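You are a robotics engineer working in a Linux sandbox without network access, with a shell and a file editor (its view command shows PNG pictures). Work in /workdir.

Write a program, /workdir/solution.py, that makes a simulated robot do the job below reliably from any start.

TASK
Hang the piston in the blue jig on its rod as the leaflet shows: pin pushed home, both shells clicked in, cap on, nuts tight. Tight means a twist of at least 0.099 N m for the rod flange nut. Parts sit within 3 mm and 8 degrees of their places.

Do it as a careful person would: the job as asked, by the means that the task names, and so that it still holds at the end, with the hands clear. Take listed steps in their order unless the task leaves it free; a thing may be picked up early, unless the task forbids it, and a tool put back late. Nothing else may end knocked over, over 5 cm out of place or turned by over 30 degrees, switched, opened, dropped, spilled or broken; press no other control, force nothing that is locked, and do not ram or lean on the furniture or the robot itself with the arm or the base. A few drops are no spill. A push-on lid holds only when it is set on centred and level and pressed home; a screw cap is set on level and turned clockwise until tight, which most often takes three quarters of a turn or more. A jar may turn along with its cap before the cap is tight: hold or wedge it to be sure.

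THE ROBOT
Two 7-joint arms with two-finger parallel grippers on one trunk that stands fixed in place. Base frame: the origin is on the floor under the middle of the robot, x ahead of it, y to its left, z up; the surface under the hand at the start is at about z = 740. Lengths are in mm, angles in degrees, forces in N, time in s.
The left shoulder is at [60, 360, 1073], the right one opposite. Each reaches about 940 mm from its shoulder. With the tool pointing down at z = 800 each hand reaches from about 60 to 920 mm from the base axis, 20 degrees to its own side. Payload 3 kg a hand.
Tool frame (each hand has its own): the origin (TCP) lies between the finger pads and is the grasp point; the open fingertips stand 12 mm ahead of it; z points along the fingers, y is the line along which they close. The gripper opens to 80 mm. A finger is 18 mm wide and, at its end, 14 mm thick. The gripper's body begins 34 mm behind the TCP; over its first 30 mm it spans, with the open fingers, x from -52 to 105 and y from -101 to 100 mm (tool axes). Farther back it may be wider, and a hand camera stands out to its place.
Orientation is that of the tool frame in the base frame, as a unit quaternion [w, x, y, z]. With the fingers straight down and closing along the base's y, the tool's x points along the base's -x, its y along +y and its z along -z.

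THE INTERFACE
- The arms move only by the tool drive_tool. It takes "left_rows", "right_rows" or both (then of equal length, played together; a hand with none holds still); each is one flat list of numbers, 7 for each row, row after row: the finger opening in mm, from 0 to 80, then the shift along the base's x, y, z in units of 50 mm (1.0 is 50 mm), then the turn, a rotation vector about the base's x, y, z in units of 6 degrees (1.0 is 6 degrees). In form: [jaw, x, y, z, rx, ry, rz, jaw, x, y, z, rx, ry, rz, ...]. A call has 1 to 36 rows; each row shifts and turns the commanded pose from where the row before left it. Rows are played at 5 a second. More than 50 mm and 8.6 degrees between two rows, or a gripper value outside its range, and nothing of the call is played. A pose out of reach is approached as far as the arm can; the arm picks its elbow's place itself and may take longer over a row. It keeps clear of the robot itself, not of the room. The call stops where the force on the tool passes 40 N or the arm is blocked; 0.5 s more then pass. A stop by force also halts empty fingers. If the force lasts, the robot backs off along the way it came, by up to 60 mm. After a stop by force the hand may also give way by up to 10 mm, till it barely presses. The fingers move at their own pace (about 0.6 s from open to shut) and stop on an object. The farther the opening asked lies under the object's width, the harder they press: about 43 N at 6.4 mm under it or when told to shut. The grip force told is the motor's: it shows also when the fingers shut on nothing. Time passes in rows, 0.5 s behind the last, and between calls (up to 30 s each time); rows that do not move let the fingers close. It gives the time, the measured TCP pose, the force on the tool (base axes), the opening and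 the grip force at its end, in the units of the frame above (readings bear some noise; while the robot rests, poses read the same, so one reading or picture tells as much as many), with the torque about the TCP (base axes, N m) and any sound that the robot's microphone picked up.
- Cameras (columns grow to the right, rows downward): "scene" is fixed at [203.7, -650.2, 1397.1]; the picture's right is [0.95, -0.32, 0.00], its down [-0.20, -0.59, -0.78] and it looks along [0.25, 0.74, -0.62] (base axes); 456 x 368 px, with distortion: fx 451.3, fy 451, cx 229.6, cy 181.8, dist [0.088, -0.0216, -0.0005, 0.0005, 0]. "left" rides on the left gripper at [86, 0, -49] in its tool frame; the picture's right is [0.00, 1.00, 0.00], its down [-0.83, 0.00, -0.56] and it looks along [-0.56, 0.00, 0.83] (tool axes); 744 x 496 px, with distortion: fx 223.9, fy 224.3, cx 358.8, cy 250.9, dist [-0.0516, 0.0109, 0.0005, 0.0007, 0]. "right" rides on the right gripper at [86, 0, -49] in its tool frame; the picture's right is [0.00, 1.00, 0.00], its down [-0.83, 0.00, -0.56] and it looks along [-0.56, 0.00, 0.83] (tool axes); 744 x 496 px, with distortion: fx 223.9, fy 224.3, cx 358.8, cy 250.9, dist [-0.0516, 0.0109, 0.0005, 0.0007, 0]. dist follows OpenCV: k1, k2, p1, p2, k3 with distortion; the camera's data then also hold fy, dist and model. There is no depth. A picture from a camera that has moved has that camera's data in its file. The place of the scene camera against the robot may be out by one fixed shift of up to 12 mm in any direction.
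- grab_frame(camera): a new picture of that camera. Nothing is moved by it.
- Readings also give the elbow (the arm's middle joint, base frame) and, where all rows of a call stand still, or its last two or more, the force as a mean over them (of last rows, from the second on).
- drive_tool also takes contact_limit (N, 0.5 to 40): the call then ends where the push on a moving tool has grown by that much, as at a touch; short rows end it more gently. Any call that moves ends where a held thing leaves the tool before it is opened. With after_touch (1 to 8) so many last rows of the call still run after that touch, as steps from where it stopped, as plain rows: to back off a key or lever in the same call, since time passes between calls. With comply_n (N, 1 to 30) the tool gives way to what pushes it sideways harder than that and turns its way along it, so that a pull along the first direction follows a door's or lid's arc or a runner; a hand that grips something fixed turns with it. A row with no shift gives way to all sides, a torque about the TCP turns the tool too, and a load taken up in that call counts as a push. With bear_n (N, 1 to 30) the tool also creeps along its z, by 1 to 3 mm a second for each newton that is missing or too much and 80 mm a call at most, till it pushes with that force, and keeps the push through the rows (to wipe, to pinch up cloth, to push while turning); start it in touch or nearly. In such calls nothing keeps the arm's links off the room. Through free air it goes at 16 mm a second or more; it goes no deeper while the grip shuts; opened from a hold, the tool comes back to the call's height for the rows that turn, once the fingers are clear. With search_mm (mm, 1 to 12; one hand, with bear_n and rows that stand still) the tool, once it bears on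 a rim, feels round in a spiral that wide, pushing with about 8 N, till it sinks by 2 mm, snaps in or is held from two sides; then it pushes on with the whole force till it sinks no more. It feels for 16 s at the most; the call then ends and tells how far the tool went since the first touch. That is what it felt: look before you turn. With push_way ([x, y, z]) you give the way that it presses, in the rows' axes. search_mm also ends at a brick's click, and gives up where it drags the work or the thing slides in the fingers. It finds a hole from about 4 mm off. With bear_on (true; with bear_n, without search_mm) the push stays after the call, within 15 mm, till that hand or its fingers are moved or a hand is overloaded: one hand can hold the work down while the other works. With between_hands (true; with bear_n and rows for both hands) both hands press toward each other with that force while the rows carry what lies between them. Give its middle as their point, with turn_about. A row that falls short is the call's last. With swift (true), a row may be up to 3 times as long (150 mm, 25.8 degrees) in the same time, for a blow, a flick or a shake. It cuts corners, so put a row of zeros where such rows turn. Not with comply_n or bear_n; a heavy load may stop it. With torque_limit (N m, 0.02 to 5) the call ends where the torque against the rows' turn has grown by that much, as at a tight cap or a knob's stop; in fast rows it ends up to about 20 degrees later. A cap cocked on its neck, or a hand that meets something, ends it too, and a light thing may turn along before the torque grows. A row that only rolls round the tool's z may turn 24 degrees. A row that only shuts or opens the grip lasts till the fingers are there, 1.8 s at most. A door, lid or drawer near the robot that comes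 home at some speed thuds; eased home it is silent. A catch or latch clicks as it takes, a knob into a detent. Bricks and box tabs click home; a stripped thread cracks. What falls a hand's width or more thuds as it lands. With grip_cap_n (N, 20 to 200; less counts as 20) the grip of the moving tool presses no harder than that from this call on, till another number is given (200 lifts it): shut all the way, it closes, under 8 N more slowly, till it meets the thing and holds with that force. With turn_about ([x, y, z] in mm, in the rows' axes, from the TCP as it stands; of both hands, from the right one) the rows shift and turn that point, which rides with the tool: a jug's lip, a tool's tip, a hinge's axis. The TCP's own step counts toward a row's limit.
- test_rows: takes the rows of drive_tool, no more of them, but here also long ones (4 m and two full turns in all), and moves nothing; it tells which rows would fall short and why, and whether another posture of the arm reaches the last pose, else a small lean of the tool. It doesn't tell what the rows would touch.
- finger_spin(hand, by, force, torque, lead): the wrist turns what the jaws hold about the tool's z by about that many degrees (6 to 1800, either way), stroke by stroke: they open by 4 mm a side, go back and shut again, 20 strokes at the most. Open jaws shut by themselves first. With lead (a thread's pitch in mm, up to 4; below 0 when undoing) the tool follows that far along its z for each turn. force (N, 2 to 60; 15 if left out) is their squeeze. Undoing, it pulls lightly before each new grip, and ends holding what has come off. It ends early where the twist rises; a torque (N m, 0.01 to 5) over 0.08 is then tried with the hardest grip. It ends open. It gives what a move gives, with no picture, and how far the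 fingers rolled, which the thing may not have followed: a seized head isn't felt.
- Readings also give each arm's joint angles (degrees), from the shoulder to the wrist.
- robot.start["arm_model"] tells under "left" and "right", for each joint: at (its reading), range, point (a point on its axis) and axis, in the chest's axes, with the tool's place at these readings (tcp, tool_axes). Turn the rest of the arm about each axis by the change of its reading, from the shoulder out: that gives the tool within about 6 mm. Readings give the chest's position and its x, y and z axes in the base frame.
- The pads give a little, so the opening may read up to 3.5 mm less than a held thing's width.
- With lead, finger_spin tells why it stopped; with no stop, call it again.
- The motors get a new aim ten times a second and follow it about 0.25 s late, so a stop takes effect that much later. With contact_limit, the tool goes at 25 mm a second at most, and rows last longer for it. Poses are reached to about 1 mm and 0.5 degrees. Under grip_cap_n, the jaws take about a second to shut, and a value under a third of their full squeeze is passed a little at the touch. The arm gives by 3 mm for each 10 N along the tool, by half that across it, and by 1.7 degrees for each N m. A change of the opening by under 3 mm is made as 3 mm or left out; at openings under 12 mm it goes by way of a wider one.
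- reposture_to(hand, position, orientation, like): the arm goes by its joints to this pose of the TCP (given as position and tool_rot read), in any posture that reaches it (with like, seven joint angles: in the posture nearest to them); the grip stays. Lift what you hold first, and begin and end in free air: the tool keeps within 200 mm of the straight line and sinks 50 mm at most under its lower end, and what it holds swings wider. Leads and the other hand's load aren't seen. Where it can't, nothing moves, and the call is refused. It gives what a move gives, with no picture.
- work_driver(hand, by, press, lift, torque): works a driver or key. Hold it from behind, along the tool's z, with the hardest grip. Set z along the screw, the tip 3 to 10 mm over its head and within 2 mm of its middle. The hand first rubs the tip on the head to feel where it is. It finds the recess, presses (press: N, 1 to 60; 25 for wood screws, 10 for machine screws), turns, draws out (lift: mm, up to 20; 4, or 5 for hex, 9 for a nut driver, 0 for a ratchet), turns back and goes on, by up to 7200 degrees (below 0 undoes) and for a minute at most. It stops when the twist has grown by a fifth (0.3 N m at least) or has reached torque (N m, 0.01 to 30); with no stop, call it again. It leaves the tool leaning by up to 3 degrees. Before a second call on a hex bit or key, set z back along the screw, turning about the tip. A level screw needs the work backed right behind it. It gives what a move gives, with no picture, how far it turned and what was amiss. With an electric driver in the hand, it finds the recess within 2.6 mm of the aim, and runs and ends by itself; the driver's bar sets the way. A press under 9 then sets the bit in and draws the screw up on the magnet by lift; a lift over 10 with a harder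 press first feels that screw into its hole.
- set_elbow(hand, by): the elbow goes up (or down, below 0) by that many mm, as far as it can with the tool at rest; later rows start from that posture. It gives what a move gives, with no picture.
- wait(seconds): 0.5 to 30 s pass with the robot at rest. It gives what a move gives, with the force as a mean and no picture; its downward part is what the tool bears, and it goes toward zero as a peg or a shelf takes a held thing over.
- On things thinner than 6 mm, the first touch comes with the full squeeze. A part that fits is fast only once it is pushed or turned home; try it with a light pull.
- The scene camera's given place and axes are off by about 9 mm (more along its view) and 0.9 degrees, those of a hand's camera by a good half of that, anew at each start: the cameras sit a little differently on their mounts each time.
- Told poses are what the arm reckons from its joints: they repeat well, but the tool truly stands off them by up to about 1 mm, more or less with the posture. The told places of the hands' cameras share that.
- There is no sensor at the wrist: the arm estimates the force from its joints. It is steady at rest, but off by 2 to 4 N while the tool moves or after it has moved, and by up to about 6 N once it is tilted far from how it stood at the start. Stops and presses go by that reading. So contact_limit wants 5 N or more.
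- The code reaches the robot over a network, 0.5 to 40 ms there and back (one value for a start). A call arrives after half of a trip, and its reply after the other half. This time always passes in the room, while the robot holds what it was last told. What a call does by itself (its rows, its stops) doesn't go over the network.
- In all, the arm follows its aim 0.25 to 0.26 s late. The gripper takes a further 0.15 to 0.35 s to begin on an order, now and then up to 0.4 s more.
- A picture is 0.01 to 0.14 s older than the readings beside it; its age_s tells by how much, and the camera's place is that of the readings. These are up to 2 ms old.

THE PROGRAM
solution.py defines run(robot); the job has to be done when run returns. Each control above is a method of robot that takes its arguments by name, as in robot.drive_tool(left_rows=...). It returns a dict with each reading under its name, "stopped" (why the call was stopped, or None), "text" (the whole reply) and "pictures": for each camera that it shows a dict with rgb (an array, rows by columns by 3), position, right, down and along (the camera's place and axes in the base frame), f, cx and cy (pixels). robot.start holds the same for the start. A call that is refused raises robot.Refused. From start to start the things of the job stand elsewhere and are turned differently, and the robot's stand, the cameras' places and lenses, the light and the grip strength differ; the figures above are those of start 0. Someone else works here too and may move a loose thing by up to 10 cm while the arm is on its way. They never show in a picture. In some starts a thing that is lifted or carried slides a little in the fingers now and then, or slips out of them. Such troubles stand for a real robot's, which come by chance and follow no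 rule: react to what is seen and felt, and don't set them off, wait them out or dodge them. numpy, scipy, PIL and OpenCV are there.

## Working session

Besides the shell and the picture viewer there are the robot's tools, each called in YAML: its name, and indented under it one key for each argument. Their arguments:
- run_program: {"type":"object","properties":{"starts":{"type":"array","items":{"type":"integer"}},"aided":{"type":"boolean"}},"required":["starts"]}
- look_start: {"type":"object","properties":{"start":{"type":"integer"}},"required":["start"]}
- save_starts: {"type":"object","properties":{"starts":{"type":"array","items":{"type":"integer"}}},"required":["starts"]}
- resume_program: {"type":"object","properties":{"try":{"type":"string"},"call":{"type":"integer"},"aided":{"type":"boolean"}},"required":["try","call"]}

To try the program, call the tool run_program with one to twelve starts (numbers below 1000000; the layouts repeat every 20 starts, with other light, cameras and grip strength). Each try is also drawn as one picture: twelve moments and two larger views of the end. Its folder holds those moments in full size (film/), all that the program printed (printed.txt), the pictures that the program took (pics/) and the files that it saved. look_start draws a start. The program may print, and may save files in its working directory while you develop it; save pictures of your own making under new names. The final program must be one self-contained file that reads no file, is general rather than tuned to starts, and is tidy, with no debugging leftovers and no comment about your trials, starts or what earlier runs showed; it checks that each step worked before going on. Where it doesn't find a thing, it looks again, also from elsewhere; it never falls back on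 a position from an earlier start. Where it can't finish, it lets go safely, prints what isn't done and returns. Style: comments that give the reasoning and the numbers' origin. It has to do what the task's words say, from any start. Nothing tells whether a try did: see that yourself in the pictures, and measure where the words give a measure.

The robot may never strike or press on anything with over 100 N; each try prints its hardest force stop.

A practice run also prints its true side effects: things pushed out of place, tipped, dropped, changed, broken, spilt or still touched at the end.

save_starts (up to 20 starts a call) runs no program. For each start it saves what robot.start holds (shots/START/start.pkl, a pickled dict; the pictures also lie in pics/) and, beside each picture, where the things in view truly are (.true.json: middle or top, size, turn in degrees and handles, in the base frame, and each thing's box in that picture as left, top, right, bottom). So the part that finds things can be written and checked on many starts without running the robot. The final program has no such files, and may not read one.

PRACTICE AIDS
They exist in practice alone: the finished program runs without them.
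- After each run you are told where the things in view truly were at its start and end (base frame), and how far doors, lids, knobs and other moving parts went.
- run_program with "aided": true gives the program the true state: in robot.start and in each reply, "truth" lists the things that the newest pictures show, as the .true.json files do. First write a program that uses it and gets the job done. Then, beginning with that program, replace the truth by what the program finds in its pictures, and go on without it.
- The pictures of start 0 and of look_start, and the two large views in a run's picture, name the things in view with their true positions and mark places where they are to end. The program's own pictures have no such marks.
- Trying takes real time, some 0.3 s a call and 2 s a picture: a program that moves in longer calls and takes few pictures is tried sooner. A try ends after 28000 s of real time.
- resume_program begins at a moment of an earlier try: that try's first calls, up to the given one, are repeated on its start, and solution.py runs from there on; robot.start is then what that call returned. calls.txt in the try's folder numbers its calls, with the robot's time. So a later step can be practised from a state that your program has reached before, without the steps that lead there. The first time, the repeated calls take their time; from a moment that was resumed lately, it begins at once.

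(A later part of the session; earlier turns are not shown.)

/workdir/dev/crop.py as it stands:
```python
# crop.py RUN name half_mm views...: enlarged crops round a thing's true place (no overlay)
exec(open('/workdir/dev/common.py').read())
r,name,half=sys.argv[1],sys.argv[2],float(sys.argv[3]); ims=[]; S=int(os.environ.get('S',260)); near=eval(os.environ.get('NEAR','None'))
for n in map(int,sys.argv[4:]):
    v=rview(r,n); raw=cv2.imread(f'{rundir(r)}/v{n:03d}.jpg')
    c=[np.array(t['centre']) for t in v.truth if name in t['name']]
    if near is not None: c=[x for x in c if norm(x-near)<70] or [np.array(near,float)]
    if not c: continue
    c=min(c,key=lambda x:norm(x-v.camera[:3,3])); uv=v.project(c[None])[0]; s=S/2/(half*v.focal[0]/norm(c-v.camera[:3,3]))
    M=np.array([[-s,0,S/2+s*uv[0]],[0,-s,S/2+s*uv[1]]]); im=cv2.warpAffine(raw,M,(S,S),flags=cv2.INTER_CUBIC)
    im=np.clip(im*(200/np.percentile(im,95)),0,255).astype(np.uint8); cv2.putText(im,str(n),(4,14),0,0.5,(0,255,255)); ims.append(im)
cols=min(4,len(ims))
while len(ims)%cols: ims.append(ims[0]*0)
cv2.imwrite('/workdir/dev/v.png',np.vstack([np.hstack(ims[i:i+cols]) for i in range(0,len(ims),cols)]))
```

```bash
cd /workdir; cat src/d_vision.py
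```

```text
# ---------------------------------------------------------------------------------------------
# Pictures, and fitting the solids' edges to them
# ---------------------------------------------------------------------------------------------


class Body:
    """A pose to be fitted, with the solid that shows it.

    The prior says how far it is expected from where it starts: three shifts and three turns in
    the axes `frame`, about the point `pivot` of the solid. With no prior it stays as it is.
    A held body's pose is in the tool's frame.
    """

    def __init__(self, solid, T, prior=None, frame=np.eye(3), pivot=(0, 0, 0), held=False):
        self.solid, self.T, self.home, self.held = solid, T.copy(), T.copy(), held
        self.prior = None if prior is None else np.array(prior, float)
        self.frame, self.pivot = frame[:3, :3], np.array(pivot, float)
        self.score = 0.0

    def placed(self, view):
        return view.tool @ self.T if self.held else self.T

    def again(self, nudge=np.zeros(6)):
        """A copy to be fitted anew from where this one has got to, or from a step beside."""
        body = Body(self.solid, self.T, self.prior, self.frame, self.pivot, self.held)
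        body.step(np.asarray(nudge, float))
        body.home = body.T
        return body

    def offset(self):
        moved = apply(self.T, self.pivot) - apply(self.home, self.pivot)
        return np.r_[moved @ self.frame, turn_of(self.T @ inv(self.home)) @ self.frame]

    def step(self, d):
        centre = apply(self.T, self.pivot)
        change = pose(centre + self.frame @ d[:3], turn(self.frame @ d[3:])) @ pose(-centre)
        self.T = change @ self.T


def doubled(v):
    """Flat vectors at twice their angle, and with their length squared."""
    x, y = v[..., 0], v[..., 1]
    return np.stack([x * x - y * y, 2 * x * y], -1)


def told_camera(picture):
    axes = np.array([picture[k] for k in ("right", "down", "along")], float).T
    return pose(picture["position"], squared(axes))


class View:
    """One picture of a hand camera. The mount (a Body) holds that camera's error."""

    def __init__(self, picture, tool, opening, mount):
        self.told, self.tool, self.opening, self.mount = told_camera(picture), tool, opening, mount
        self.focal = np.array([picture["f"], picture.get("fy", picture["f"])])
        self.middle = np.array([picture["cx"], picture["cy"]])
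        self.dist = np.array(picture.get("dist", np.zeros(5)), float)
        rgb = picture["rgb"].astype(np.float32)
        # A common brightness, so that one scale of edge strength serves every exposure.
        self.rgb = cv2.GaussianBlur(rgb * (125 / max(np.percentile(rgb, 75), 30)), (0, 0), 0.6)
        self.size = np.array(rgb.shape[1::-1])
        self.hand = Body(hand_solid(opening), np.eye(4), held=True)
        # Each pixel's edge as a vector at twice its angle: the two sides of a thin wall add up,
        # and speckles cancel. Its length goes from 0 for grain (slope 1) to 1 (slope over 10).
        slopes = [cv2.Sobel(self.rgb, cv2.CV_32F, *d, scale=1 / 8) for d in ((1, 0), (0, 1))]
        edges = doubled(np.stack(slopes, -1)).sum(2)
        self.edges = edges / (norm(edges) + 25)[..., None]

    @property
    def camera(self):
        return self.told @ self.mount.T

    def adrift(self, body, spread):
        """This view with a mount of its own, which may shift by `spread` across the body's ray.

        Along the ray it may shift by 2% more: blur makes things look larger or smaller by that.
        """
        ray = apply(inv(self.told) @ body.placed(self), body.solid.middle)
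        across = unit(np.cross((0, 1, 0), ray))
        view, prior = copy(self), (spread, spread, spread + 0.02 * norm(ray), 0.01, 0.01, 0.01)
        view.mount = Body(None, self.mount.T, prior,
                          np.c_[across, np.cross(unit(ray), across), unit(ray)])
        return view

    def pixels(self, X):
        """Where points in the camera's frame appear."""
        z = np.maximum(X[..., 2], 1e-3)
        x, y = np.clip(X[..., 0] / z, -3, 3), np.clip(X[..., 1] / z, -3, 3)
        k1, k2, p1, p2, k3 = self.dist
        r = x * x + y * y
        g = 1 + r * (k1 + r * (k2 + r * k3))
        bent = np.stack([x * g + 2 * p1 * x * y + p2 * (r + 2 * x * x),
                         y * g + p1 * (r + 2 * y * y) + 2 * p2 * x * y], -1)
        return bent * self.focal + self.middle

    def project(self, P):
        return self.pixels(apply(inv(self.camera), P))

    def inside(self, uv, margin=5):
        return ((uv > margin) & (uv < self.size - 1 - margin)).all(-1)

    def sample(self, uv, image=None):
        u, v = (np.atleast_2d(uv[..., k]).astype(np.float32) for k in (0, 1))
        return cv2.remap(self.rgb if image is None else image, u, v, cv2.INTER_LINEAR)

    def shows(self, P, screens):
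        """Which of the points (base frame) are in the picture and behind none of the screens."""
        keep = self.inside(self.project(P))
        for screen in screens:
            i, back = np.flatnonzero(keep), inv(screen.placed(self))
            keep[i] = ~screen.solid.hides(apply(back, P[i]), apply(back, self.camera[:3, 3]))
        return keep

    def uncovered(self, screens):
        """A mask that is 0 where the picture shows the hand or one of the screens, else 1."""
        mask = np.ones(self.rgb.shape[:2], np.uint8)
        share = np.arange(4)[:, None] / 4      # the lens bends long edges, so they are cut up
        for screen in (*screens, self.hand):
            to_camera = inv(self.camera) @ screen.placed(self)
            for faces in (f for p in screen.solid.prisms if not p.floor for f in p.faces()):
                X = apply(to_camera, faces)
                X = X[X[..., 2].min(1) > 5, :, None]
                for face in self.pixels(X + share * (np.roll(X, -1, 1) - X)):
                    cv2.fillPoly(mask, [face.reshape(-1, 2).round().astype(np.int32)], 0)
        return cv2.erode(mask, np.ones((5, 5), np.uint8), borderValue=0).astype(np.float32)

    def edge_near(self, uv, normal, reach):
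        """Offset along the normal and strength of the likeliest edge within reach pixels."""
        at = np.arange(-reach - 1, reach + 1.01, 0.5)
        line = uv[:, None] + at[:, None] * normal[:, None]
        aside = (normal[:, ::-1] * (1, -1))[:, None]
        profile = sum(self.sample(line + k * aside) for k in (-1, 0, 1)) / 3
        slope = norm(profile[:, 2:] - profile[:, :-2])
        left, mid, right = slope[:, :-2], slope[:, 1:-1], slope[:, 2:]
        merit = ((mid > left) & (mid >= right)) * np.sqrt(mid) * np.exp(-(at[2:-2] / reach) ** 2)
        best = np.arange(len(uv)), merit.argmax(1)
        a, b, c = left[best], mid[best], right[best]
        offset = at[2:-2][best[1]] + 0.25 * (a - c) / np.minimum(a - 2 * b + c, -1e-6)
        return np.clip(offset, -reach, reach), b * (merit[best] > 0)


def edge_points(body, view, others, spacing=1.8):
    """Points of the body's edges that the view should show: own place, pixel and normal there."""
    T, solid = body.placed(view), body.solid
    eye = apply(inv(T), view.camera[:3, 3])
    P, along = solid.outline(eye, spacing * norm(eye - solid.middle) / view.focal[0])
    screens = [b for b in others if b is not body] + [view.hand] * bool(solid.prisms)
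    keep = view.shows(apply(T, P), screens)
    P, along = P[keep], along[keep]
    uv = view.project(apply(T, P))
    return P, uv, unit(view.project(apply(T, P + 0.1 * along)) - uv)[:, ::-1] * (1, -1)


def match_edges(body, view, others, reach):
    """Edge points of the body, the picture's edges nearest to them, normals and weights."""
    P, uv, normal = edge_points(body, view, others)
    if len(P) < 3:
        return None
    offset, strength = view.edge_near(uv, normal, reach)
    found = uv + normal * offset[:, None]
    parallel = np.clip((unit(view.sample(found, view.edges)[0]) * doubled(normal)).sum(1), 0, 1)
    # Grain gives slopes of about 2 a pixel; from 14 on an edge counts in full.
    return P, found, normal, np.clip((strength - 2.5) / 11.5, 0, 1) * np.sqrt(parallel)


def agreement(body, views, screens, masks=None):
    """How well the pictures show the body's edges: 0.4 to 0.7 if it is there, else under 0.4.

    Edges that cross the body's own count against it. Where a mask is 0 nothing counts for it.
    """
    total, count = 0.0, 20      # a handful of points may lie on edges by chance
    for k, view in enumerate(views):
        _, uv, normal = edge_points(body, view, screens)
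        if len(uv):
            along = (view.sample(uv, view.edges)[0] * doubled(normal)).sum(1)
            total += along @ view.sample(uv, masks[k])[0] if masks else along.sum()
            count += len(uv)
    return float(total / count)


def weakest_side(body, views, screens):
    """The agreement of the edges that run in the worst direction: 0.15 to 0.6 if it is there.

    A long straight line, such as the bench's edge, can bear out one side of any outline.
    """
    total, count = 0.0, 1
    for view in views:
        _, uv, normal = edge_points(body, view, screens)
        if len(uv):
            along = (view.sample(uv, view.edges)[0] * doubled(normal)).sum(1)
            weights = ((1 + doubled(normal) @ circle(1, n=24).T) / 2) ** 2
            total += len(uv) * (along @ weights / (weights.sum(0) + 3)).min()
            count += len(uv)
    return total / count


def fit(bodies, views, reaches=(5, 3, 2, 1.5), screens=(), mounts=(), masks=None):
    """Move the bodies (and camera mounts) till their edges lie on the pictures' edges.

    Leaves each body's agreement with the pictures in its score. Returns the first body.
    """
    free = [b for b in (*bodies, *mounts) if b.prior is not None]
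    slot = {id(b): slice(6 * k, 6 * k + 6) for k, b in enumerate(free)}
    for reach in reaches:
        matches = [(b, v, m) for b in bodies for v in views
                   for m in [match_edges(b, v, (*bodies, *screens), reach)] if m]
        for _ in range(3):
            H, g = np.zeros((6 * len(free),) * 2), np.zeros(6 * len(free))
            for b, v, (P, uv, normal, weight) in matches:
                T, camera = b.placed(v), v.camera
                W = apply(T, P)
                X = apply(inv(camera), W)
                now = v.pixels(X)
                miss = ((now - uv) * normal).sum(1)
                slope = np.stack([((v.pixels(X + d) - now) * normal).sum(1)
                                  for d in np.eye(3) * 0.05], 1) / 0.05
                J = np.zeros((len(P), len(g)))
                if id(b) in slot:
                    world = slope @ camera[:3, :3].T
                    axes = v.tool[:3, :3] @ b.frame if b.held else b.frame
                    lever = np.radians(np.cross(W - apply(T, b.pivot), world))
                    J[:, slot[id(b)]] = np.c_[world @ axes, lever @ axes]
                if id(v.mount) in slot:
                    axes = v.mount.T[:3, :3].T @ v.mount.frame
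                    lever = np.radians(np.cross(X, slope))
                    J[:, slot[id(v.mount)]] = -np.c_[slope @ axes, lever @ axes]
                # Neighbouring points err together, so each counts as if good to 3 pixels only.
                w = weight / 9 / (1 + (miss / (0.3 * reach)) ** 2)
                H += (J.T * w) @ J
                g += J.T @ (w * miss)
            for b in free:
                s = slot[id(b)]
                H[s, s] += np.diag(b.prior ** -2)
                g[s] += b.offset() / b.prior ** 2
            change = np.linalg.solve(H, -g)
            for b in free:
                b.step(change[slot[id(b)]])
    for b in bodies:
        b.score = agreement(b, views, (*bodies, *screens), masks)
    return bodies[0]


def settle(body, views, screens, masks=None, reaches=(4, 2.5, 1.5)):
    """Fit one body. Of a few near pictures the last counts most: the hand goes on from there."""
    if len(views) > 3:
        return fit([body], views, reaches, screens, masks=masks)
    views = [view.adrift(body, 0.4 if view is views[-1] else 0.9) for view in views]
    return fit([body], views, reaches, screens, [view.mount for view in views], masks)


def refit(body, views, screens, nudges=(), masks=None, rounds=1):
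    """Fit the body anew, also nudged off its pose either way, for so many rounds at most.

    A nudged fit wins only if it is clearly better.
    """
    best = settle(body.again(), views, screens, masks)
    for _ in range(rounds):
        nudged = [body.again(sign * np.array(nudge)) for nudge in nudges for sign in (1, -1)]
        others = [settle(other, views, screens, masks, (6, 4, 2.5, 1.5)) for other in nudged]
        body = max([best, *others], key=lambda b: b.score + 0.03 * (b is best))
        if body is best:
            break
        best = body
    return best


def hemisphere(count):
    """Evenly spread directions with z >= 0 (a golden spiral)."""
    z, a = (np.arange(count) + 0.5) / count, np.arange(count) * 2.39996
    return np.c_[np.sqrt(1 - z * z) * np.cos(a), np.sqrt(1 - z * z) * np.sin(a), z]


class Search:
    """Looks for one solid in a patch of the room (centre, half sizes in x and y).

    The pictures' edges are carried into grids at several heights over the bench, or over the
    `ground` with what lies flat on it. An edge that truly lies at a grid's height falls on the
    same cells from all sides, so the solid is found by sliding its edge points over these grids.
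    """

    # Edge directions are rounded to these: level ones every 15 degrees, and sloping ones.
    DIRECTIONS = np.vstack([np.c_[arc(1, 0, 165, 12), np.zeros(12)], hemisphere(36)[8:]])
    UNIT = 100      # the grids are large, so they hold small whole numbers

    def __init__(self, solid, views, masks, centre, half, cell, ground=None):
        self.solid, self.views, self.cell, self.layers, self.tensors = solid, views, cell, {}, {}
        self.shape = (2 * np.array(half) / cell).astype(int) + 1
        # The solid's middle lies in the patch; its edges may stand out of it by this many cells.
        self.margin = int(solid.radius / cell) + 2
        size = self.shape + 2 * self.margin
        self.grid = np.stack([*(np.indices(size) - self.margin) * cell, np.zeros(size)], -1)
        self.grid += np.asarray(centre, float) - (*half, 0)
        if ground:
            self.grid[..., 2] = ground(self.grid.reshape(-1, 3)).reshape(size)
        self.images = []
        for view, clear in zip(views, masks):
            # Edges are widened to half a cell, or they would fall between the cells.
            blur = 0.45 * cell * view.focal[0] / norm(view.camera[:3, 3] - centre)
            edges = cv2.GaussianBlur(view.edges * clear[..., None], (0, 0), blur)
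            self.images.append(np.dstack([edges, clear]))

    def tensor(self, level):
        """Q for each cell, such that d Q d says how well an edge along d is seen there."""
        if level not in self.tensors:
            total, count = 0, 0
            for view, image in zip(self.views, self.images):
                X = apply(inv(view.camera) @ shift(0, 0, level * self.cell), self.grid)
                X = X.astype(np.float32)
                c, s, clear = np.moveaxis(view.sample(view.pixels(X), image), -1, 0)
                x, y = (X[..., k] / np.maximum(X[..., 2], 1) for k in (0, 1))
                # Near pictures count more: they show finer detail.
                weight = (X[..., 2] > 20) / (1 + (X * X).sum(-1) / 350 ** 2)
                c, s = (k * weight / np.sqrt(1 + x * x + y * y) for k in (c, s))
                xz, yz, zz = c * x + s * y, s * x - c * y, c * (y * y - x * x) - 2 * s * x * y
                R = view.camera[:3, :3].astype(np.float32)
                total += np.stack([-c, -s, xz, -s, c, yz, xz, yz, zz], -1) @ np.kron(R, R).T
                count += weight * clear
            # A place that hardly any picture shows gets little evidence.
            mean = total / (count + 0.1 * len(self.views))[..., None]
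            self.tensors[level] = np.clip(mean * self.UNIT, -127, 127).round().astype(np.int8)
        return self.tensors[level]

    def layer(self, level, k):
        if (level, k) not in self.layers:
            d = self.DIRECTIONS[k].astype(np.float32)
            seen = self.tensor(level) @ np.outer(d, d).ravel()
            self.layers[level, k] = seen.round().astype(np.int16)
        return self.layers[level, k]

    def places(self, rest, yaws, count=3, lifts=(0,), points=70):
        """The best (strength, pose) with the solid lying as in `rest`, or `lifts` cells higher."""
        rest = shift(*-apply(rest, self.solid.middle)[:2], 0) @ rest
        # The template holds what is seen from above and from four sides, 30 degrees off.
        eyes = apply(inv(rest), np.vstack([[0, 0, 400], np.c_[circle(200, n=4), [350] * 4]]))
        step = sum(len(self.solid.outline(eye, 1.0)[0]) for eye in eyes) / points
        P, along = map(np.vstack, zip(*[self.solid.outline(eye, step, (k + 0.5) / 5)
                                        for k, eye in enumerate(eyes)]))
        best, which = np.zeros((2, *self.shape), np.int16)
        poses, (w, h) = [], self.shape
        for yaw in yaws:
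            T = rz(yaw) @ rest
            cells = np.round(apply(T, P) / self.cell).astype(int) + (self.margin, self.margin, 0)
            kinds = np.abs(along @ T[:3, :3].T @ self.DIRECTIONS.T).argmax(1)
            for lift in lifts:
                score = np.zeros(self.shape, np.int16)
                for (i, j, level), k in zip(cells.tolist(), kinds.tolist()):
                    score += self.layer(level + lift, k)[i:i + w, j:j + h]
                np.putmask(which, score > best, len(poses))
                np.maximum(best, score, out=best)
                poses.append(shift(0, 0, lift * self.cell) @ T)
        peaks = np.argwhere(best == ndimage.maximum_filter(best, 7))
        peaks = peaks[np.argsort(-best[tuple(peaks.T)])[:count]]
        patch = self.grid[self.margin:, self.margin:]
        return [(best[i, j] / self.UNIT / len(P), pose(patch[i, j]) @ poses[which[i, j]])
                for i, j in peaks]


def varied(strengths, points, count, handicap):
    """Which finds to follow up: the strongest, with a handicap for each one taken close by."""
    for _ in range(min(count, len(points))):
        k = strengths.argmax()
        strengths = strengths - handicap * (norm(points - points[k]) < 15)
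        strengths[k] = -np.inf
        yield k


def mount_from_pads(view):
    """The camera's shift on its mount (up to 20 mm) under which the finger pads lie on edges."""
    to_camera = inv(view.told) @ view.tool
    P, along = pad_solid(view.opening).outline(inv(to_camera)[:3, 3], 2.0)
    X = apply(to_camera, P)
    wanted = -doubled(unit(view.pixels(apply(to_camera, P + 0.1 * along)) - view.pixels(X)))
    edges = cv2.GaussianBlur(view.edges, (0, 0), 0.8)
    across = np.arange(-16, 17)
    shifts = np.stack(np.meshgrid(across, across, np.arange(-20, 21, 1.5)), -1).reshape(-1, 3)
    merit = (view.sample(view.pixels(X - shifts[:, None]), edges) * wanted).sum((1, 2))
    return pose(shifts[merit.argmax()])


def warmth(shell, views, screens):
    """How much redder than blue a shell's faces look: copper 0.25 to 0.4, silver under 0.1."""
    wall = np.vstack([arc(r, -160, -20, 9) for r in (SADDLE, LINING)])
    P = apply(shell.T, np.c_[np.zeros(len(wall)), wall])
    seen = [v.sample(v.project(P))[0][v.shows(P, [shell, v.hand, *screens])] for v in views]
    rgb = np.vstack(seen)
    return float(np.median((rgb[:, 0] - rgb[:, 2]) / (rgb.sum(1) + 20))) if len(rgb) else 0.0


def six_sidedness(nut, view, screens):
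    """How far the edges round a standing nut's top keep to six directions.

    Seen from above, its hexagon gives 0.35 to 0.75 and its round flange under 0.1.
    """
    flat = np.moveaxis(np.mgrid[-9:9.1:0.25, -9:9.1:0.25], 0, -1)
    P = np.dstack([flat, np.full(flat.shape[:2], NUT_HEIGHT / 2)]) + apply(nut.T, NUT.middle)
    dx, dy = np.gradient(view.sample(view.project(P)).sum(-1))
    ring = (norm(flat) > 5.8) & (norm(flat) < 7.7)
    slopes = (dx + 1j * dy)[ring][view.shows(P[ring], [view.hand, *screens])]
    weight = np.abs(slopes) ** 2
    return np.abs(weight @ np.exp(6j * np.angle(slopes))) / weight.sum() if weight.any() else None
```

```bash
cd /workdir; cat src/e_kinds.py; cat dev/t_loc.py; cat dev/wrap.py
```

```text
# ---------------------------------------------------------------------------------------------
# How the parts can lie and be held
# ---------------------------------------------------------------------------------------------

TIGHTEST = 0.8          # least clearance of the hand: the arm is only good to about that
STAND_OFF = 45.0        # the hand comes in and goes out along its z over this distance
LET_GO = 8.0            # the jaws open by this much to let go
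MOVE = 10.0             # the cost of picking a part up once; a strained posture costs 2 to 4
TIP_EDGE = shift(8.75, 0, -12.2)    # the TCP, from the tips' edge away from the camera
DOWN = ry(180)          # the tool pointing down, its camera toward the robot

# How far a fit may move a part that lies flat, one that may roll, and one that leans on something.
FLAT, ROLLING = (4, 4, 0.3, 0.05, 0.05, 10), (4, 4, 0.3, 3, 0.05, 10)
# A fit can catch on the wrong edge; it is then freed by one of these steps along the bench.
NUDGES = [(3, 0, 0, 0, 0, 0), (0, 3, 0, 0, 0, 0), (0, 0, 0, 0, 0, 6), (0, 0, 0, 0, 0, 15)]
TUMBLES = np.diag([3, 3, 3, 14, 14, 14])
LEANING, SEATED = (5, 5, 5, 15, 15, 15), (2, 2, 3, 3, 3, 5)
# The same for a part between the pads, as it was gripped and after it has slid.
HELD, SLID = (2, 0.3, 0.7, 0.3, 1.5, 0.3), (2, 0.3, 2, 0.3, 5, 0.3)

# A grip: the tool's pose in the part's frame. Only a final one can bring the part to its place.
Grip = namedtuple("Grip", "T width cost final")
# A way of lying, with the poses from which the part falls into it: (turn off it, height, cost).
Rest = namedtuple("Rest", "T prior drops", defaults=(FLAT, ()))


def grips(point, axis, leans, depth, width, cost=0.0, final=False, aside=0.0):
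    """Grips that close along one axis of the part, with the camera on either side.

    The point lies `depth` ahead of the TCP. At a lean of 180 the tool comes from the part's +z
    (from its -y when it closes along z).
    """
    across = {"x": rz(90), "y": np.eye(4), "z": rx(90)}[axis]
    return [Grip(shift(*point) @ across @ ry(lean) @ shift(aside, 0, -depth) @ rz(side),
                 width, cost, final) for lean in leans for side in (0, 180)]


class Kind:
    """A sort of part.

    Its twins are the turns that leave it as it was. The jaws come at it `slack` wider than it
    is. It is searched for in grids of `cell` mm.
    """

    def __init__(self, solid, twins, all_grips, rests, slack, cell=1.5):
        self.solid, self.twins, self.cell = solid, np.array(twins), cell
        # Leave out the grips in which the part itself would reach the gripper's body.
        itself = Room(-np.inf, [Body(solid, np.eye(4))])
        usable = [g for g in all_grips if itself.for_hand(g.T[None], 200, 200)[0] > 0]
        self.grips = np.array([twin @ g.T for g in usable for twin in twins])
        self.width, self.cost, self.final = (np.repeat(x, len(twins))
                                             for x in list(zip(*usable))[1:])
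        self.slack = np.maximum(slack, 22 - self.width)     # a shell's thin wall is curved
        self.rests = [rest._replace(
            T=solid.grounded(rest.T),
            drops=[(shift(0, 0, height) @ solid.grounded(off @ rest.T), height, cost)
                   for off, height, cost in [(np.eye(4), 0, 0), *rest.drops]]) for rest in rests]
        # Which grips take the part out of each way of lying, and at what cost they leave it there.
        self.takes = np.array([self.off_bench(rest.T, self.slack) for rest in self.rests])
        self.leaves = np.array([
            np.min([self.any_twin(np.where(self.off_bench(T, LET_GO), cost, np.inf))
                    for T, _, cost in rest.drops], 0) for rest in self.rests])

    def off_bench(self, T, slack):
        return hand_height(T @ self.grips, self.width + slack) >= TIGHTEST

    def off_level(self, T):
        """How far its far end is tilted out of the nearest way of lying."""
        ups = np.array([rest.T[2, :3] for rest in self.rests]) @ self.twins[:, :3, :3]
        return norm(ups - T[2, :3]).min() * self.solid.radius

    def any_twin(self, costs):
        """Once the part is held, a grip is as good as the best of its twins."""
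        return np.repeat(costs.reshape(-1, len(self.twins)).min(1), len(self.twins))

    def route(self, finals, home=None):
        """What is still to pay from each way of lying, and from each grip by putting it down.

        The route ends with one of the grips that have a cost in `finals`, or lying as `home`.
        """
        to_go = np.where(np.arange(len(self.rests)) == home, 0, np.inf)
        for _ in range(len(self.rests) + 1):
            after = (self.leaves + to_go[:, None]).min(0)
            by_grip = MOVE + self.cost + np.minimum(after, finals)
            to_go = np.minimum(to_go, np.where(self.takes, by_grip, np.inf).min(1))
        return to_go, after

    @cached_property
    def tilts(self):
        """Poses for the ways it may lean on something low, about 16 degrees apart."""
        ups = []
        for up in np.vstack([hemisphere(80), -hemisphere(80)]):
            if not ups or (self.twins[:, :3, :3] @ up @ np.transpose(ups)).max() < 0.98:
                ups.append(up)
        turns = [turn(unit(np.cross(up, (0, 0, 1))) * angle(up, (0, 0, 1))) for up in ups]
        poses = [self.solid.grounded(pose(R=R)) for R in turns]
        return [T for T in poses if apply(T, self.solid.middle)[2] < 45]


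HALF_TURN = [np.eye(4), rz(180)]

# The rod is held across its shank. With the camera on the small end's side, a lean of 122 keeps
# the camera over the bench when the rod stands; on the other side, 108 keeps it off the studs.
ROD_KIND = Kind(ROD, HALF_TURN, [
    *grips((0, 0, 57), "y", [122], 6, 22.8, 0.5, final=True),
    *grips((0, 0, 62), "y", [108], 5, 23.3, final=True),
    *grips((0, 0, 62), "y", [55, 90], 7, 23.3),
    *grips((0, 0, 0), "y", [55, 90, 125], 7, 27, 3),
], [Rest(ry(90))], slack=18, cell=2.5)

# The pin is held by its last 9 mm, so that most of it can enter the piston.
PIN_KIND = Kind(PIN, [flip @ rx(a) for flip in HALF_TURN for a in range(0, 360, 15)], [
    *grips((-30, 0, 8), "y", [153], 0, 18, final=True),
    *grips((-29, 0, 8), "y", [160], 0, 18, 0.5, final=True),
    *grips((-20, 0, 0), "y", [90, 135], 8, 18),
    *grips((0, 0, 0), "y", [180], 9.7, 18),
], [Rest(np.eye(4)), Rest(ry(90))], slack=24)

# A shell can only be fitted while held by the edges of one end, and these are only free when it
# lies on its back. From its edge it is tipped over, held across its ends; the camera's stalk
# keeps that turn 16 degrees short, and it falls the rest. It settles rolled by 11 degrees.
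SHELL_OVERLAP = 5.5     # the fingertips reach this far down the end by which it is fitted
SHELL_KIND = Kind(SHELL, HALF_TURN, [
    *grips((0, 21.4, -0.8), "x", [180], 12.2 - SHELL_OVERLAP, 18, final=True),
    *grips((0, 21.4, -0.8), "x", [169, 191], 12.2 - SHELL_OVERLAP, 18, 0.5, final=True),
    *grips((-13, 0, -1), "y", [138], 0, 45),
    *grips((-10, 0, -3), "y", [90], 0, 45),
    *grips((-12, 0, -2), "y", [55, 70, 115], 0, 45, 0.5),
    *grips((0, 0, -3), "y", [180], 7, 45),
    *grips((0, 0, -21.4), "x", [0, 45], 6, 18, 0.5),
    *[g._replace(T=rx(a) @ g.T) for a in range(-60, 61, 30)
      for g in grips((-3, 0, -21.4), "z", [60, 90, 120], 7, 2, 1.0)],
], [Rest(ry(90)),
    Rest(rx(11), ROLLING, [(ry(16) @ rx(-11), 0, 0.5), (rx(94), 0, 3)]),
    Rest(rx(180))], slack=13)

# The cap is held at one lug, the pads a little toward the side they come from. It is turned over
# in two quarter turns, standing on its end in between.
CAP_KIND = Kind(CAP, HALF_TURN, [
    *[g for lean in range(0, 360, 12)
      for g in grips((0, 30, 14 - 3 * np.cos(np.radians(lean))), "x", [lean], 4, 22,
                     final=abs(lean - 180) <= 48)],
    *grips((0, 33.5, 14), "z", range(0, 360, 15), 8, CAP_HEIGHT, 0.5),
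], [Rest(rx(180)), Rest(rx(90)), Rest(np.eye(4)), Rest(ry(90))], slack=14, cell=2.0)
BORE_UP = 0

# A nut that lies on its side or on its head is tipped by 62 degrees, past its balance at about
# 50. It is so small that it has to be held in a corner of the pads for that.
NUT_KIND = Kind(NUT, [rz(a) for a in range(0, 360, 60)], [
    *grips((0, 0, 6), "y", [180], 9.2, 13, final=True),
    *[g for lean, off in product((160, 145), (-4, -10.5))
      for g in grips((off, 0, 1.8), "y", [lean], 12.2, 13, 1, aside=-9)],
    *grips((0, 0, 6), "y", [0], 9.2, 15),
    *grips((0, 0, 6), "x", [90], 9.2, 15),
    *[g for aside in (-5.5, 5.5) for g in grips((0, 0, 6), "x", [40, 130], 8.9, 15, aside=aside)],
], [*[Rest(T, FLAT, [(rx(a), 3, 1) for a in (-28, 28)]) for T in (np.eye(4), rx(90))],
    Rest(rx(180))], slack=16)
# t_loc.py RUNGLOB [name pattern] : re-run locate on the near snapshots
exec(open('/workdir/dev/common.py').read())
import re
NAMES = {'rod': 'connecting rod', 'cap': 'rod cap', 'pin': 'wrist pin', 'copper shell': 'copper bearing shell', 'silver shell': 'silver bearing shell', 'first nut': 'nut', 'second nut': 'nut'}
KINDS={'rod':ROD_KIND,'cap':CAP_KIND,'pin':PIN_KIND,'copper shell':SHELL_KIND,'silver shell':SHELL_KIND,'first nut':NUT_KIND,'second nut':NUT_KIND}
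SOL={'jig':JIG,'piston':PISTON,'board':BOARD,'tray':TRAY,'leaflet':LEAFLET,'neighbour':NEIGHBOUR}
if os.environ.get('X'): exec(os.environ['X'])
def scene_of(os_,name):
    part=Part(name,KINDS[name],{'copper shell':True,'silver shell':False}.get(name)); sc=Scene([part]); sc.floor=740.
    for k,b in enumerate(os_):
        if b.name in SOL: b.solid=SOL[b.name]
        sc.fixed[b.name if b.name not in sc.fixed else b.name+str(k)]=b
    return sc,part
if __name__=='__main__':
  items=[]
  for f in sorted(glob.glob(f'/workdir/runs/{sys.argv[1]}/s*_loc_*.pkl')):
    if len(sys.argv)>2 and not re.search(sys.argv[2],f): continue
    d=pickle.load(open(f,'rb'))
    if len(d['views'])>3: continue
    r=f.split('/')[-2]; tag=f.split('/')[-1][1:-4]; name=tag[8:].replace('_',' ')
    vs,bs,os_=rsnap(r,tag); sc,part=scene_of(os_,name)
    tr=[t for t in vs[-1].truth if t['name'].endswith(NAMES[name])]
    if not tr: continue
    ref=apply(bs[0].T,part.solid.middle) if bs else vs[-1].tool[:3,3]
    t=min(tr,key=lambda t:norm(np.array(t['centre'])-ref)); c=np.array(t['centre']); t0=time.time()
    ok=sc.locate(part,vs,c+(3,-3,0),(25,25)); mid=(part.solid.skin.min(0)+part.solid.skin.max(0))/2
    old='%s %s'%((c-apply(bs[0].T,mid)).round(1),bs[0].T[2,:3].round(2)) if bs else ''
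    print(r,tag,'tilt',t['tilt'],'|',('err %s up %s sc %.2f %s'%((c-apply(part.body.T,mid)).round(1),part.body.T[2,:3].round(2),part.body.score,'LEAN'*bool(part.body.prior[2]==5))) if ok else 'NONE','| old',old,'%.0fs'%(time.time()-t0),flush=True)
    if ok: items.append((vs[-1],[part.body],r[:3]+tag,os_))
  if items: draw(items[:12],cols=min(4,len(items)),size=(400,340))


# ======== dev logging (not part of the final program) ========
import pickle, time, functools, traceback
np.set_printoptions(suppress=True, precision=1, linewidth=200)
_LOG = open('log.txt', 'w'); _S = {'call': 0, 'truth': {}, 'depth': 0, 'n': 0, 't': 0}
def log(*a): print(' ' * _S['depth'] + ' '.join(str(x) for x in a), file=_LOG, flush=True)
def _p(T): return '%s' % T[:3, 3].round(1).tolist()
def _tilt(T): return 'tilt %.0f yaw %.0f' % (angle(T[:3, 2], (0, 0, -1)), np.degrees(np.arctan2(-T[1, 0], -T[0, 0])))
_NAMES = {'rod': 'connecting rod', 'cap': 'rod cap', 'pin': 'wrist pin', 'copper shell': 'copper bearing shell', 'silver shell': 'silver bearing shell', 'first nut': 'nut', 'second nut': 'nut', 'piston': 'piston'}
def _true(name, p):
    c = [t for t in _S['truth'] if t['name'].endswith(_NAMES[name])]
    if not c: return ''
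    t = min(c, key=lambda t: norm(np.array(t['centre']) - p))
    return 'TRUE-est %s tilt %s yaw %s' % ((np.array(t['centre']) - p).round(1).tolist(), t['tilt'], t['yaw'])
def _mid(b): return (b.solid.skin.min(0) + b.solid.skin.max(0)) / 2
def _wrap(cls, name, after=None, before=None):
    f = getattr(cls, name)
    @functools.wraps(f)
    def g(*a, **k):
        if before: log(before(*a, **k))
        _S['depth'] += bool(before); t = time.process_time()
        try: r = f(*a, **k)
        finally: _S['depth'] -= bool(before)
        if after:
            x = after(r, *a, **k); dt = time.process_time() - t
            if x: log(x, '(cpu %.0fs)' % dt if dt > 2 else '')
        return r
    setattr(cls, name, g)
_call = Arm.call
def _call2(self, control, **k):
    _S['call'] += 1; err = ''
    try: err = x = _call(self, control, **k); err = x * x.startswith('refused'); return x
    except Setback as e: err = 'SETBACK ' + str(e); raise
    finally:
        r = self.readings; h = self.side
        opt = {a: b for a, b in k.items() if not a.endswith('_rows') and a not in ('hand', 'position', 'orientation', 'like', 'push_way')}
        extra = {a: (r[a] if a == 'fingers rolled' else r.pop(a)) for a in list(r) if not a.startswith(('left', 'right', 'chest', 'text', 'pictures', 'stopped', 'truth', 'time', 'stops so', 'arm_model'))}
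        log('#%d t%.0f %s %s%s' % (_S['call'], r['time'], h[0], control[:5], opt or ''), _p(self.tool), 'w', self.width, 'F', r[h + '_wrist_force'], 'J', self.joints.round().astype(int).tolist(),
            ('like %s' % np.round(k['like']).astype(int).tolist()) if 'like' in k and np.abs(self.joints - k['like']).max() > 5 else '', (r['stopped'] or '')[:(50 if 'as much as' in (r['stopped'] or '') else 300)], extra or '', err)
Arm.call = _call2
class _Robot:
    def __init__(s, r): s.r = r; s.start = r.start; s.Refused = r.Refused
    def __getattr__(s, n): return getattr(s.r, n)
    def grab_frame(s, **k):
        x = s.r.grab_frame(**k); _S['call'] += 1; _S['truth'] = x.get('truth', []); _S['pic'] = x['pictures'][k['camera']]; return x
_look = Arm.look
def _look2(self):
    v = _look(self); _S['n'] += 1; v.n = _S['n']
    cv2.imwrite('v%03d.jpg' % v.n, _S['pic']['rgb'][:, :, ::-1], [1, 98, cv2.IMWRITE_JPEG_SAMPLING_FACTOR, cv2.IMWRITE_JPEG_SAMPLING_FACTOR_444])
    pickle.dump(dict(pic={k: x for k, x in _S['pic'].items() if k != 'rgb'}, tool=v.tool, opening=v.opening, mount=self.mount.T, side=self.side, truth=_S['truth']), open('v%03d.pkl' % v.n, 'wb'))
    log('view', v.n); return v
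Arm.look = _look2
def _dump(tag, views, bodies, scene):
    names = {id(b): n for n, b in scene.fixed.items()}; names.update({id(p.body): p.name for p in scene.loose})
    def pack(b): return (names.get(id(b), '?'), b.T, b.held, [(p.axis, p.lo, p.hi, p.loops, p.drawn, p.floor) for p in b.solid.prisms], b.solid.lines, b.prior, b.frame, b.pivot)
    pickle.dump(dict(views=[v.n for v in views], bodies=[pack(b) for b in bodies if b], others=[pack(b) for b in scene.bodies(*bodies)]), open('s%03d_%s.pkl' % (views[-1].n, tag.replace(' ', '_')), 'wb'))
def _located(r, self, part, views, centre, half):
    _dump('loc_' + part.name, views, [part.body], self)
    if not r: return 'locate %s half %s: NONE %s' % (part.name, half, _true(part.name, np.array(centre)))
    b = part.body; m = apply(b.T, _mid(b))
    return 'locate %s half %s: %s up %s score %.2f %s %s' % (part.name, half, m.round(1).tolist(), b.T[2, :3].round(2).tolist(), b.score, 'LEAN' * bool(b.prior[2] == 5), _true(part.name, m))
_wrap(Scene, 'locate', _located)
_wrap(Scene, 'calibrate', lambda r, s, v: 'calibrate %s jig %s piston %s %.2f %.2f mounts %s' % (r, _p(s.fixed['jig'].T), _p(s.fixed['piston'].T), s.fixed['jig'].score, s.fixed['piston'].score, [x.mount.offset() for x in (v[0], v[-1])]))
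_wrap(Scene, 'find_fixtures', lambda r, s, v: 'fixtures %s' % [(n, _p(b.T), round(b.score, 2)) for n, b in s.fixed.items() if n in ('leaflet', 'tray', 'board')])
_refit = refit
def refit(body, views, screens, nudges=(), masks=None, rounds=1):
    b = _refit(body, views, screens, nudges, masks, rounds)
    if masks: return b
    if b.held and len(nudges): log('slid? %.2f' % b.score, (apply(b.T, b.pivot) - apply(body.T, body.pivot)).round(1).tolist(), turn_of(b.T @ inv(body.T))[1].round()); return b
    d = inv(body.T) @ b.T
    T = b.placed(views[-1]); nm = {id(PISTON): 'piston', id(ROD): 'rod', id(CAP): 'cap', id(PIN): 'pin', id(NUT): 'first nut'}.get(id(b.solid), 'rod' if len(b.solid.prisms) > 7 else 'cap' if len(b.solid.prisms) == 2 else 'copper shell')
    mid = {'rod': (0, 0, 68.5), 'piston': (0, 0, -4)}.get(nm, _mid(b)); m = apply(T, mid)
    if nm == 'copper shell': nm = min(('copper shell', 'silver shell'), key=lambda n: min([norm(np.array(t['centre']) - m) for t in _S['truth'] if t['name'].endswith(_NAMES[n])] + [999]))
    log('refit', nm, 'held' * b.held, 'score %.2f' % b.score, 'moved', (apply(b.T, b.pivot) - apply(body.T, body.pivot)).round(1).tolist(), turn_of(b.T @ inv(body.T)).round(1).tolist(), 'at', m.round(1).tolist(), _true(nm, m))
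    _dump('refit_' + nm + '_held' * b.held, views, [b, body], _S['scene']); return b
for _n in ('survey', 'look_around'): _wrap(Hands, _n, before=lambda *a, n=_n: n.upper())
_wrap(Hands, 'pick', before=lambda s, p, o: 'PICK %s %s grip %d open %.0f cost %.1f %s %s' % (p.name, o.arm.side, o.index // len(p.kind.twins), o.opened, o.cost, _p(o.tool), _tilt(o.tool)))
_wrap(Hands, 'approach', before=lambda s, p, r: 'APPROACH %s to_go %s' % (p.name, r.to_go))
_wrap(Hands, 'drag', before=lambda s, p, r: 'DRAG %s' % p.name)
_wrap(Hands, 'put_down', before=lambda s, a: 'PUT DOWN %s' % a.part.name)
_wrap(Hands, 'plan_drop', lambda r, *a: 'drop cost %.1f at %s tool %s up %s' % (r[0].cost, _p(r[1]), _tilt(r[0].tool), r[2].T[2, :3].round(2).tolist()))
_wrap(Hands, 'choose', lambda r, s, p, *a: 'CHOSE to %s: %s #%d cost %.1f %s %s' % (p, r.arm.side, r.index, r.cost, _p(r.tool), _tilt(r.tool)))
_wrap(Hands, 'hop', lambda r, s, a, g, q: None if r else 'HOP FAILED to %s %s' % (_p(g), _tilt(g)))
for _n in ('look_over', 'make_room', 'fit_rod', 'fit_pin', 'fit_copper', 'fit_silver', 'fit_cap', 'fit_nut', 'square_up', 'stand_back', 'line_up'): _wrap(Job, _n, before=lambda *a, n=_n: '=== ' + n)
_print = print
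def print(*a, **k):
    _print(*a, **k)
    if 'file' not in k: log('PRINT', *a)
def run(robot):
    r = _Robot(robot)
    if RESUME:
        R = pickle.loads(bytes.fromhex(RESUME)); r.start = dict(robot.start, arm_model=R['arm_model']); r.start.update(R['chest'])
        r.start['pictures'] = {s: robot.grab_frame(camera=s)['pictures'][s] for s in ('left', 'right')}
    job = Job(r); _S['scene'] = sc = job.scene; t = time.process_time()
    if RESUME:
        sc.floor = 740.; parts = {p.name: p for p in sc.loose}; sc.loose = [parts[n] for n in R['loose']]
        for name, T, held, prisms, lines, prior, frame, pivot in R['bodies']:
            b = Body(Solid(*[Prism(a, lo, hi, *map(np.array, loops), drawn=dr, floor=fl) for a, lo, hi, loops, dr, fl in prisms], lines=lines), np.array(T), prior, np.array(frame), pivot); b.score = 0.5
            if name in R['loose']:
                if name == 'cap' and len(prisms) > 1: parts[name].solid = b.solid
                b.solid = parts[name].solid; parts[name].body = b
            else:
                b.solid = {'jig': JIG, 'piston': PISTON, 'board': BOARD, 'tray': TRAY, 'leaflet': LEAFLET, 'neighbour': NEIGHBOUR}.get(name, b.solid); sc.fixed[name] = b
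        for a in job.hands.arms: a.mount.T = np.array(R['mounts'][a.side]); a.jaw = a.width
        for n, p in R['last'].items(): parts[n].last = np.array(p, float); parts[n].body = None
        job.steps = job.steps[R['step']:]
    if STEPS: job.steps = job.steps[:STEPS] + job.steps[-1:]
    try: job.run()
    except Exception: print(traceback.format_exc()[-700:])
    print('calls %d views %d time %.0f cpu %.0f' % (_S['call'], _S['n'], job.hands.arms[0].readings['time'], time.process_time() - t))
STEPS = 0; RESUME = None
```

```bash
cd /workdir; NEAR="(521,-86,747)" S=300 python3 dev/crop.py 042_start74 nut 28 19 20 21 32 33 34 129 130 && cp dev/v.png dev/v1.png; NEAR="(345,138,746)" S=300 python3 dev/crop.py 042_start74 nut 28 35 36 37 113 && cp dev/v.png dev/v2.png
```

```text
(no output)
```

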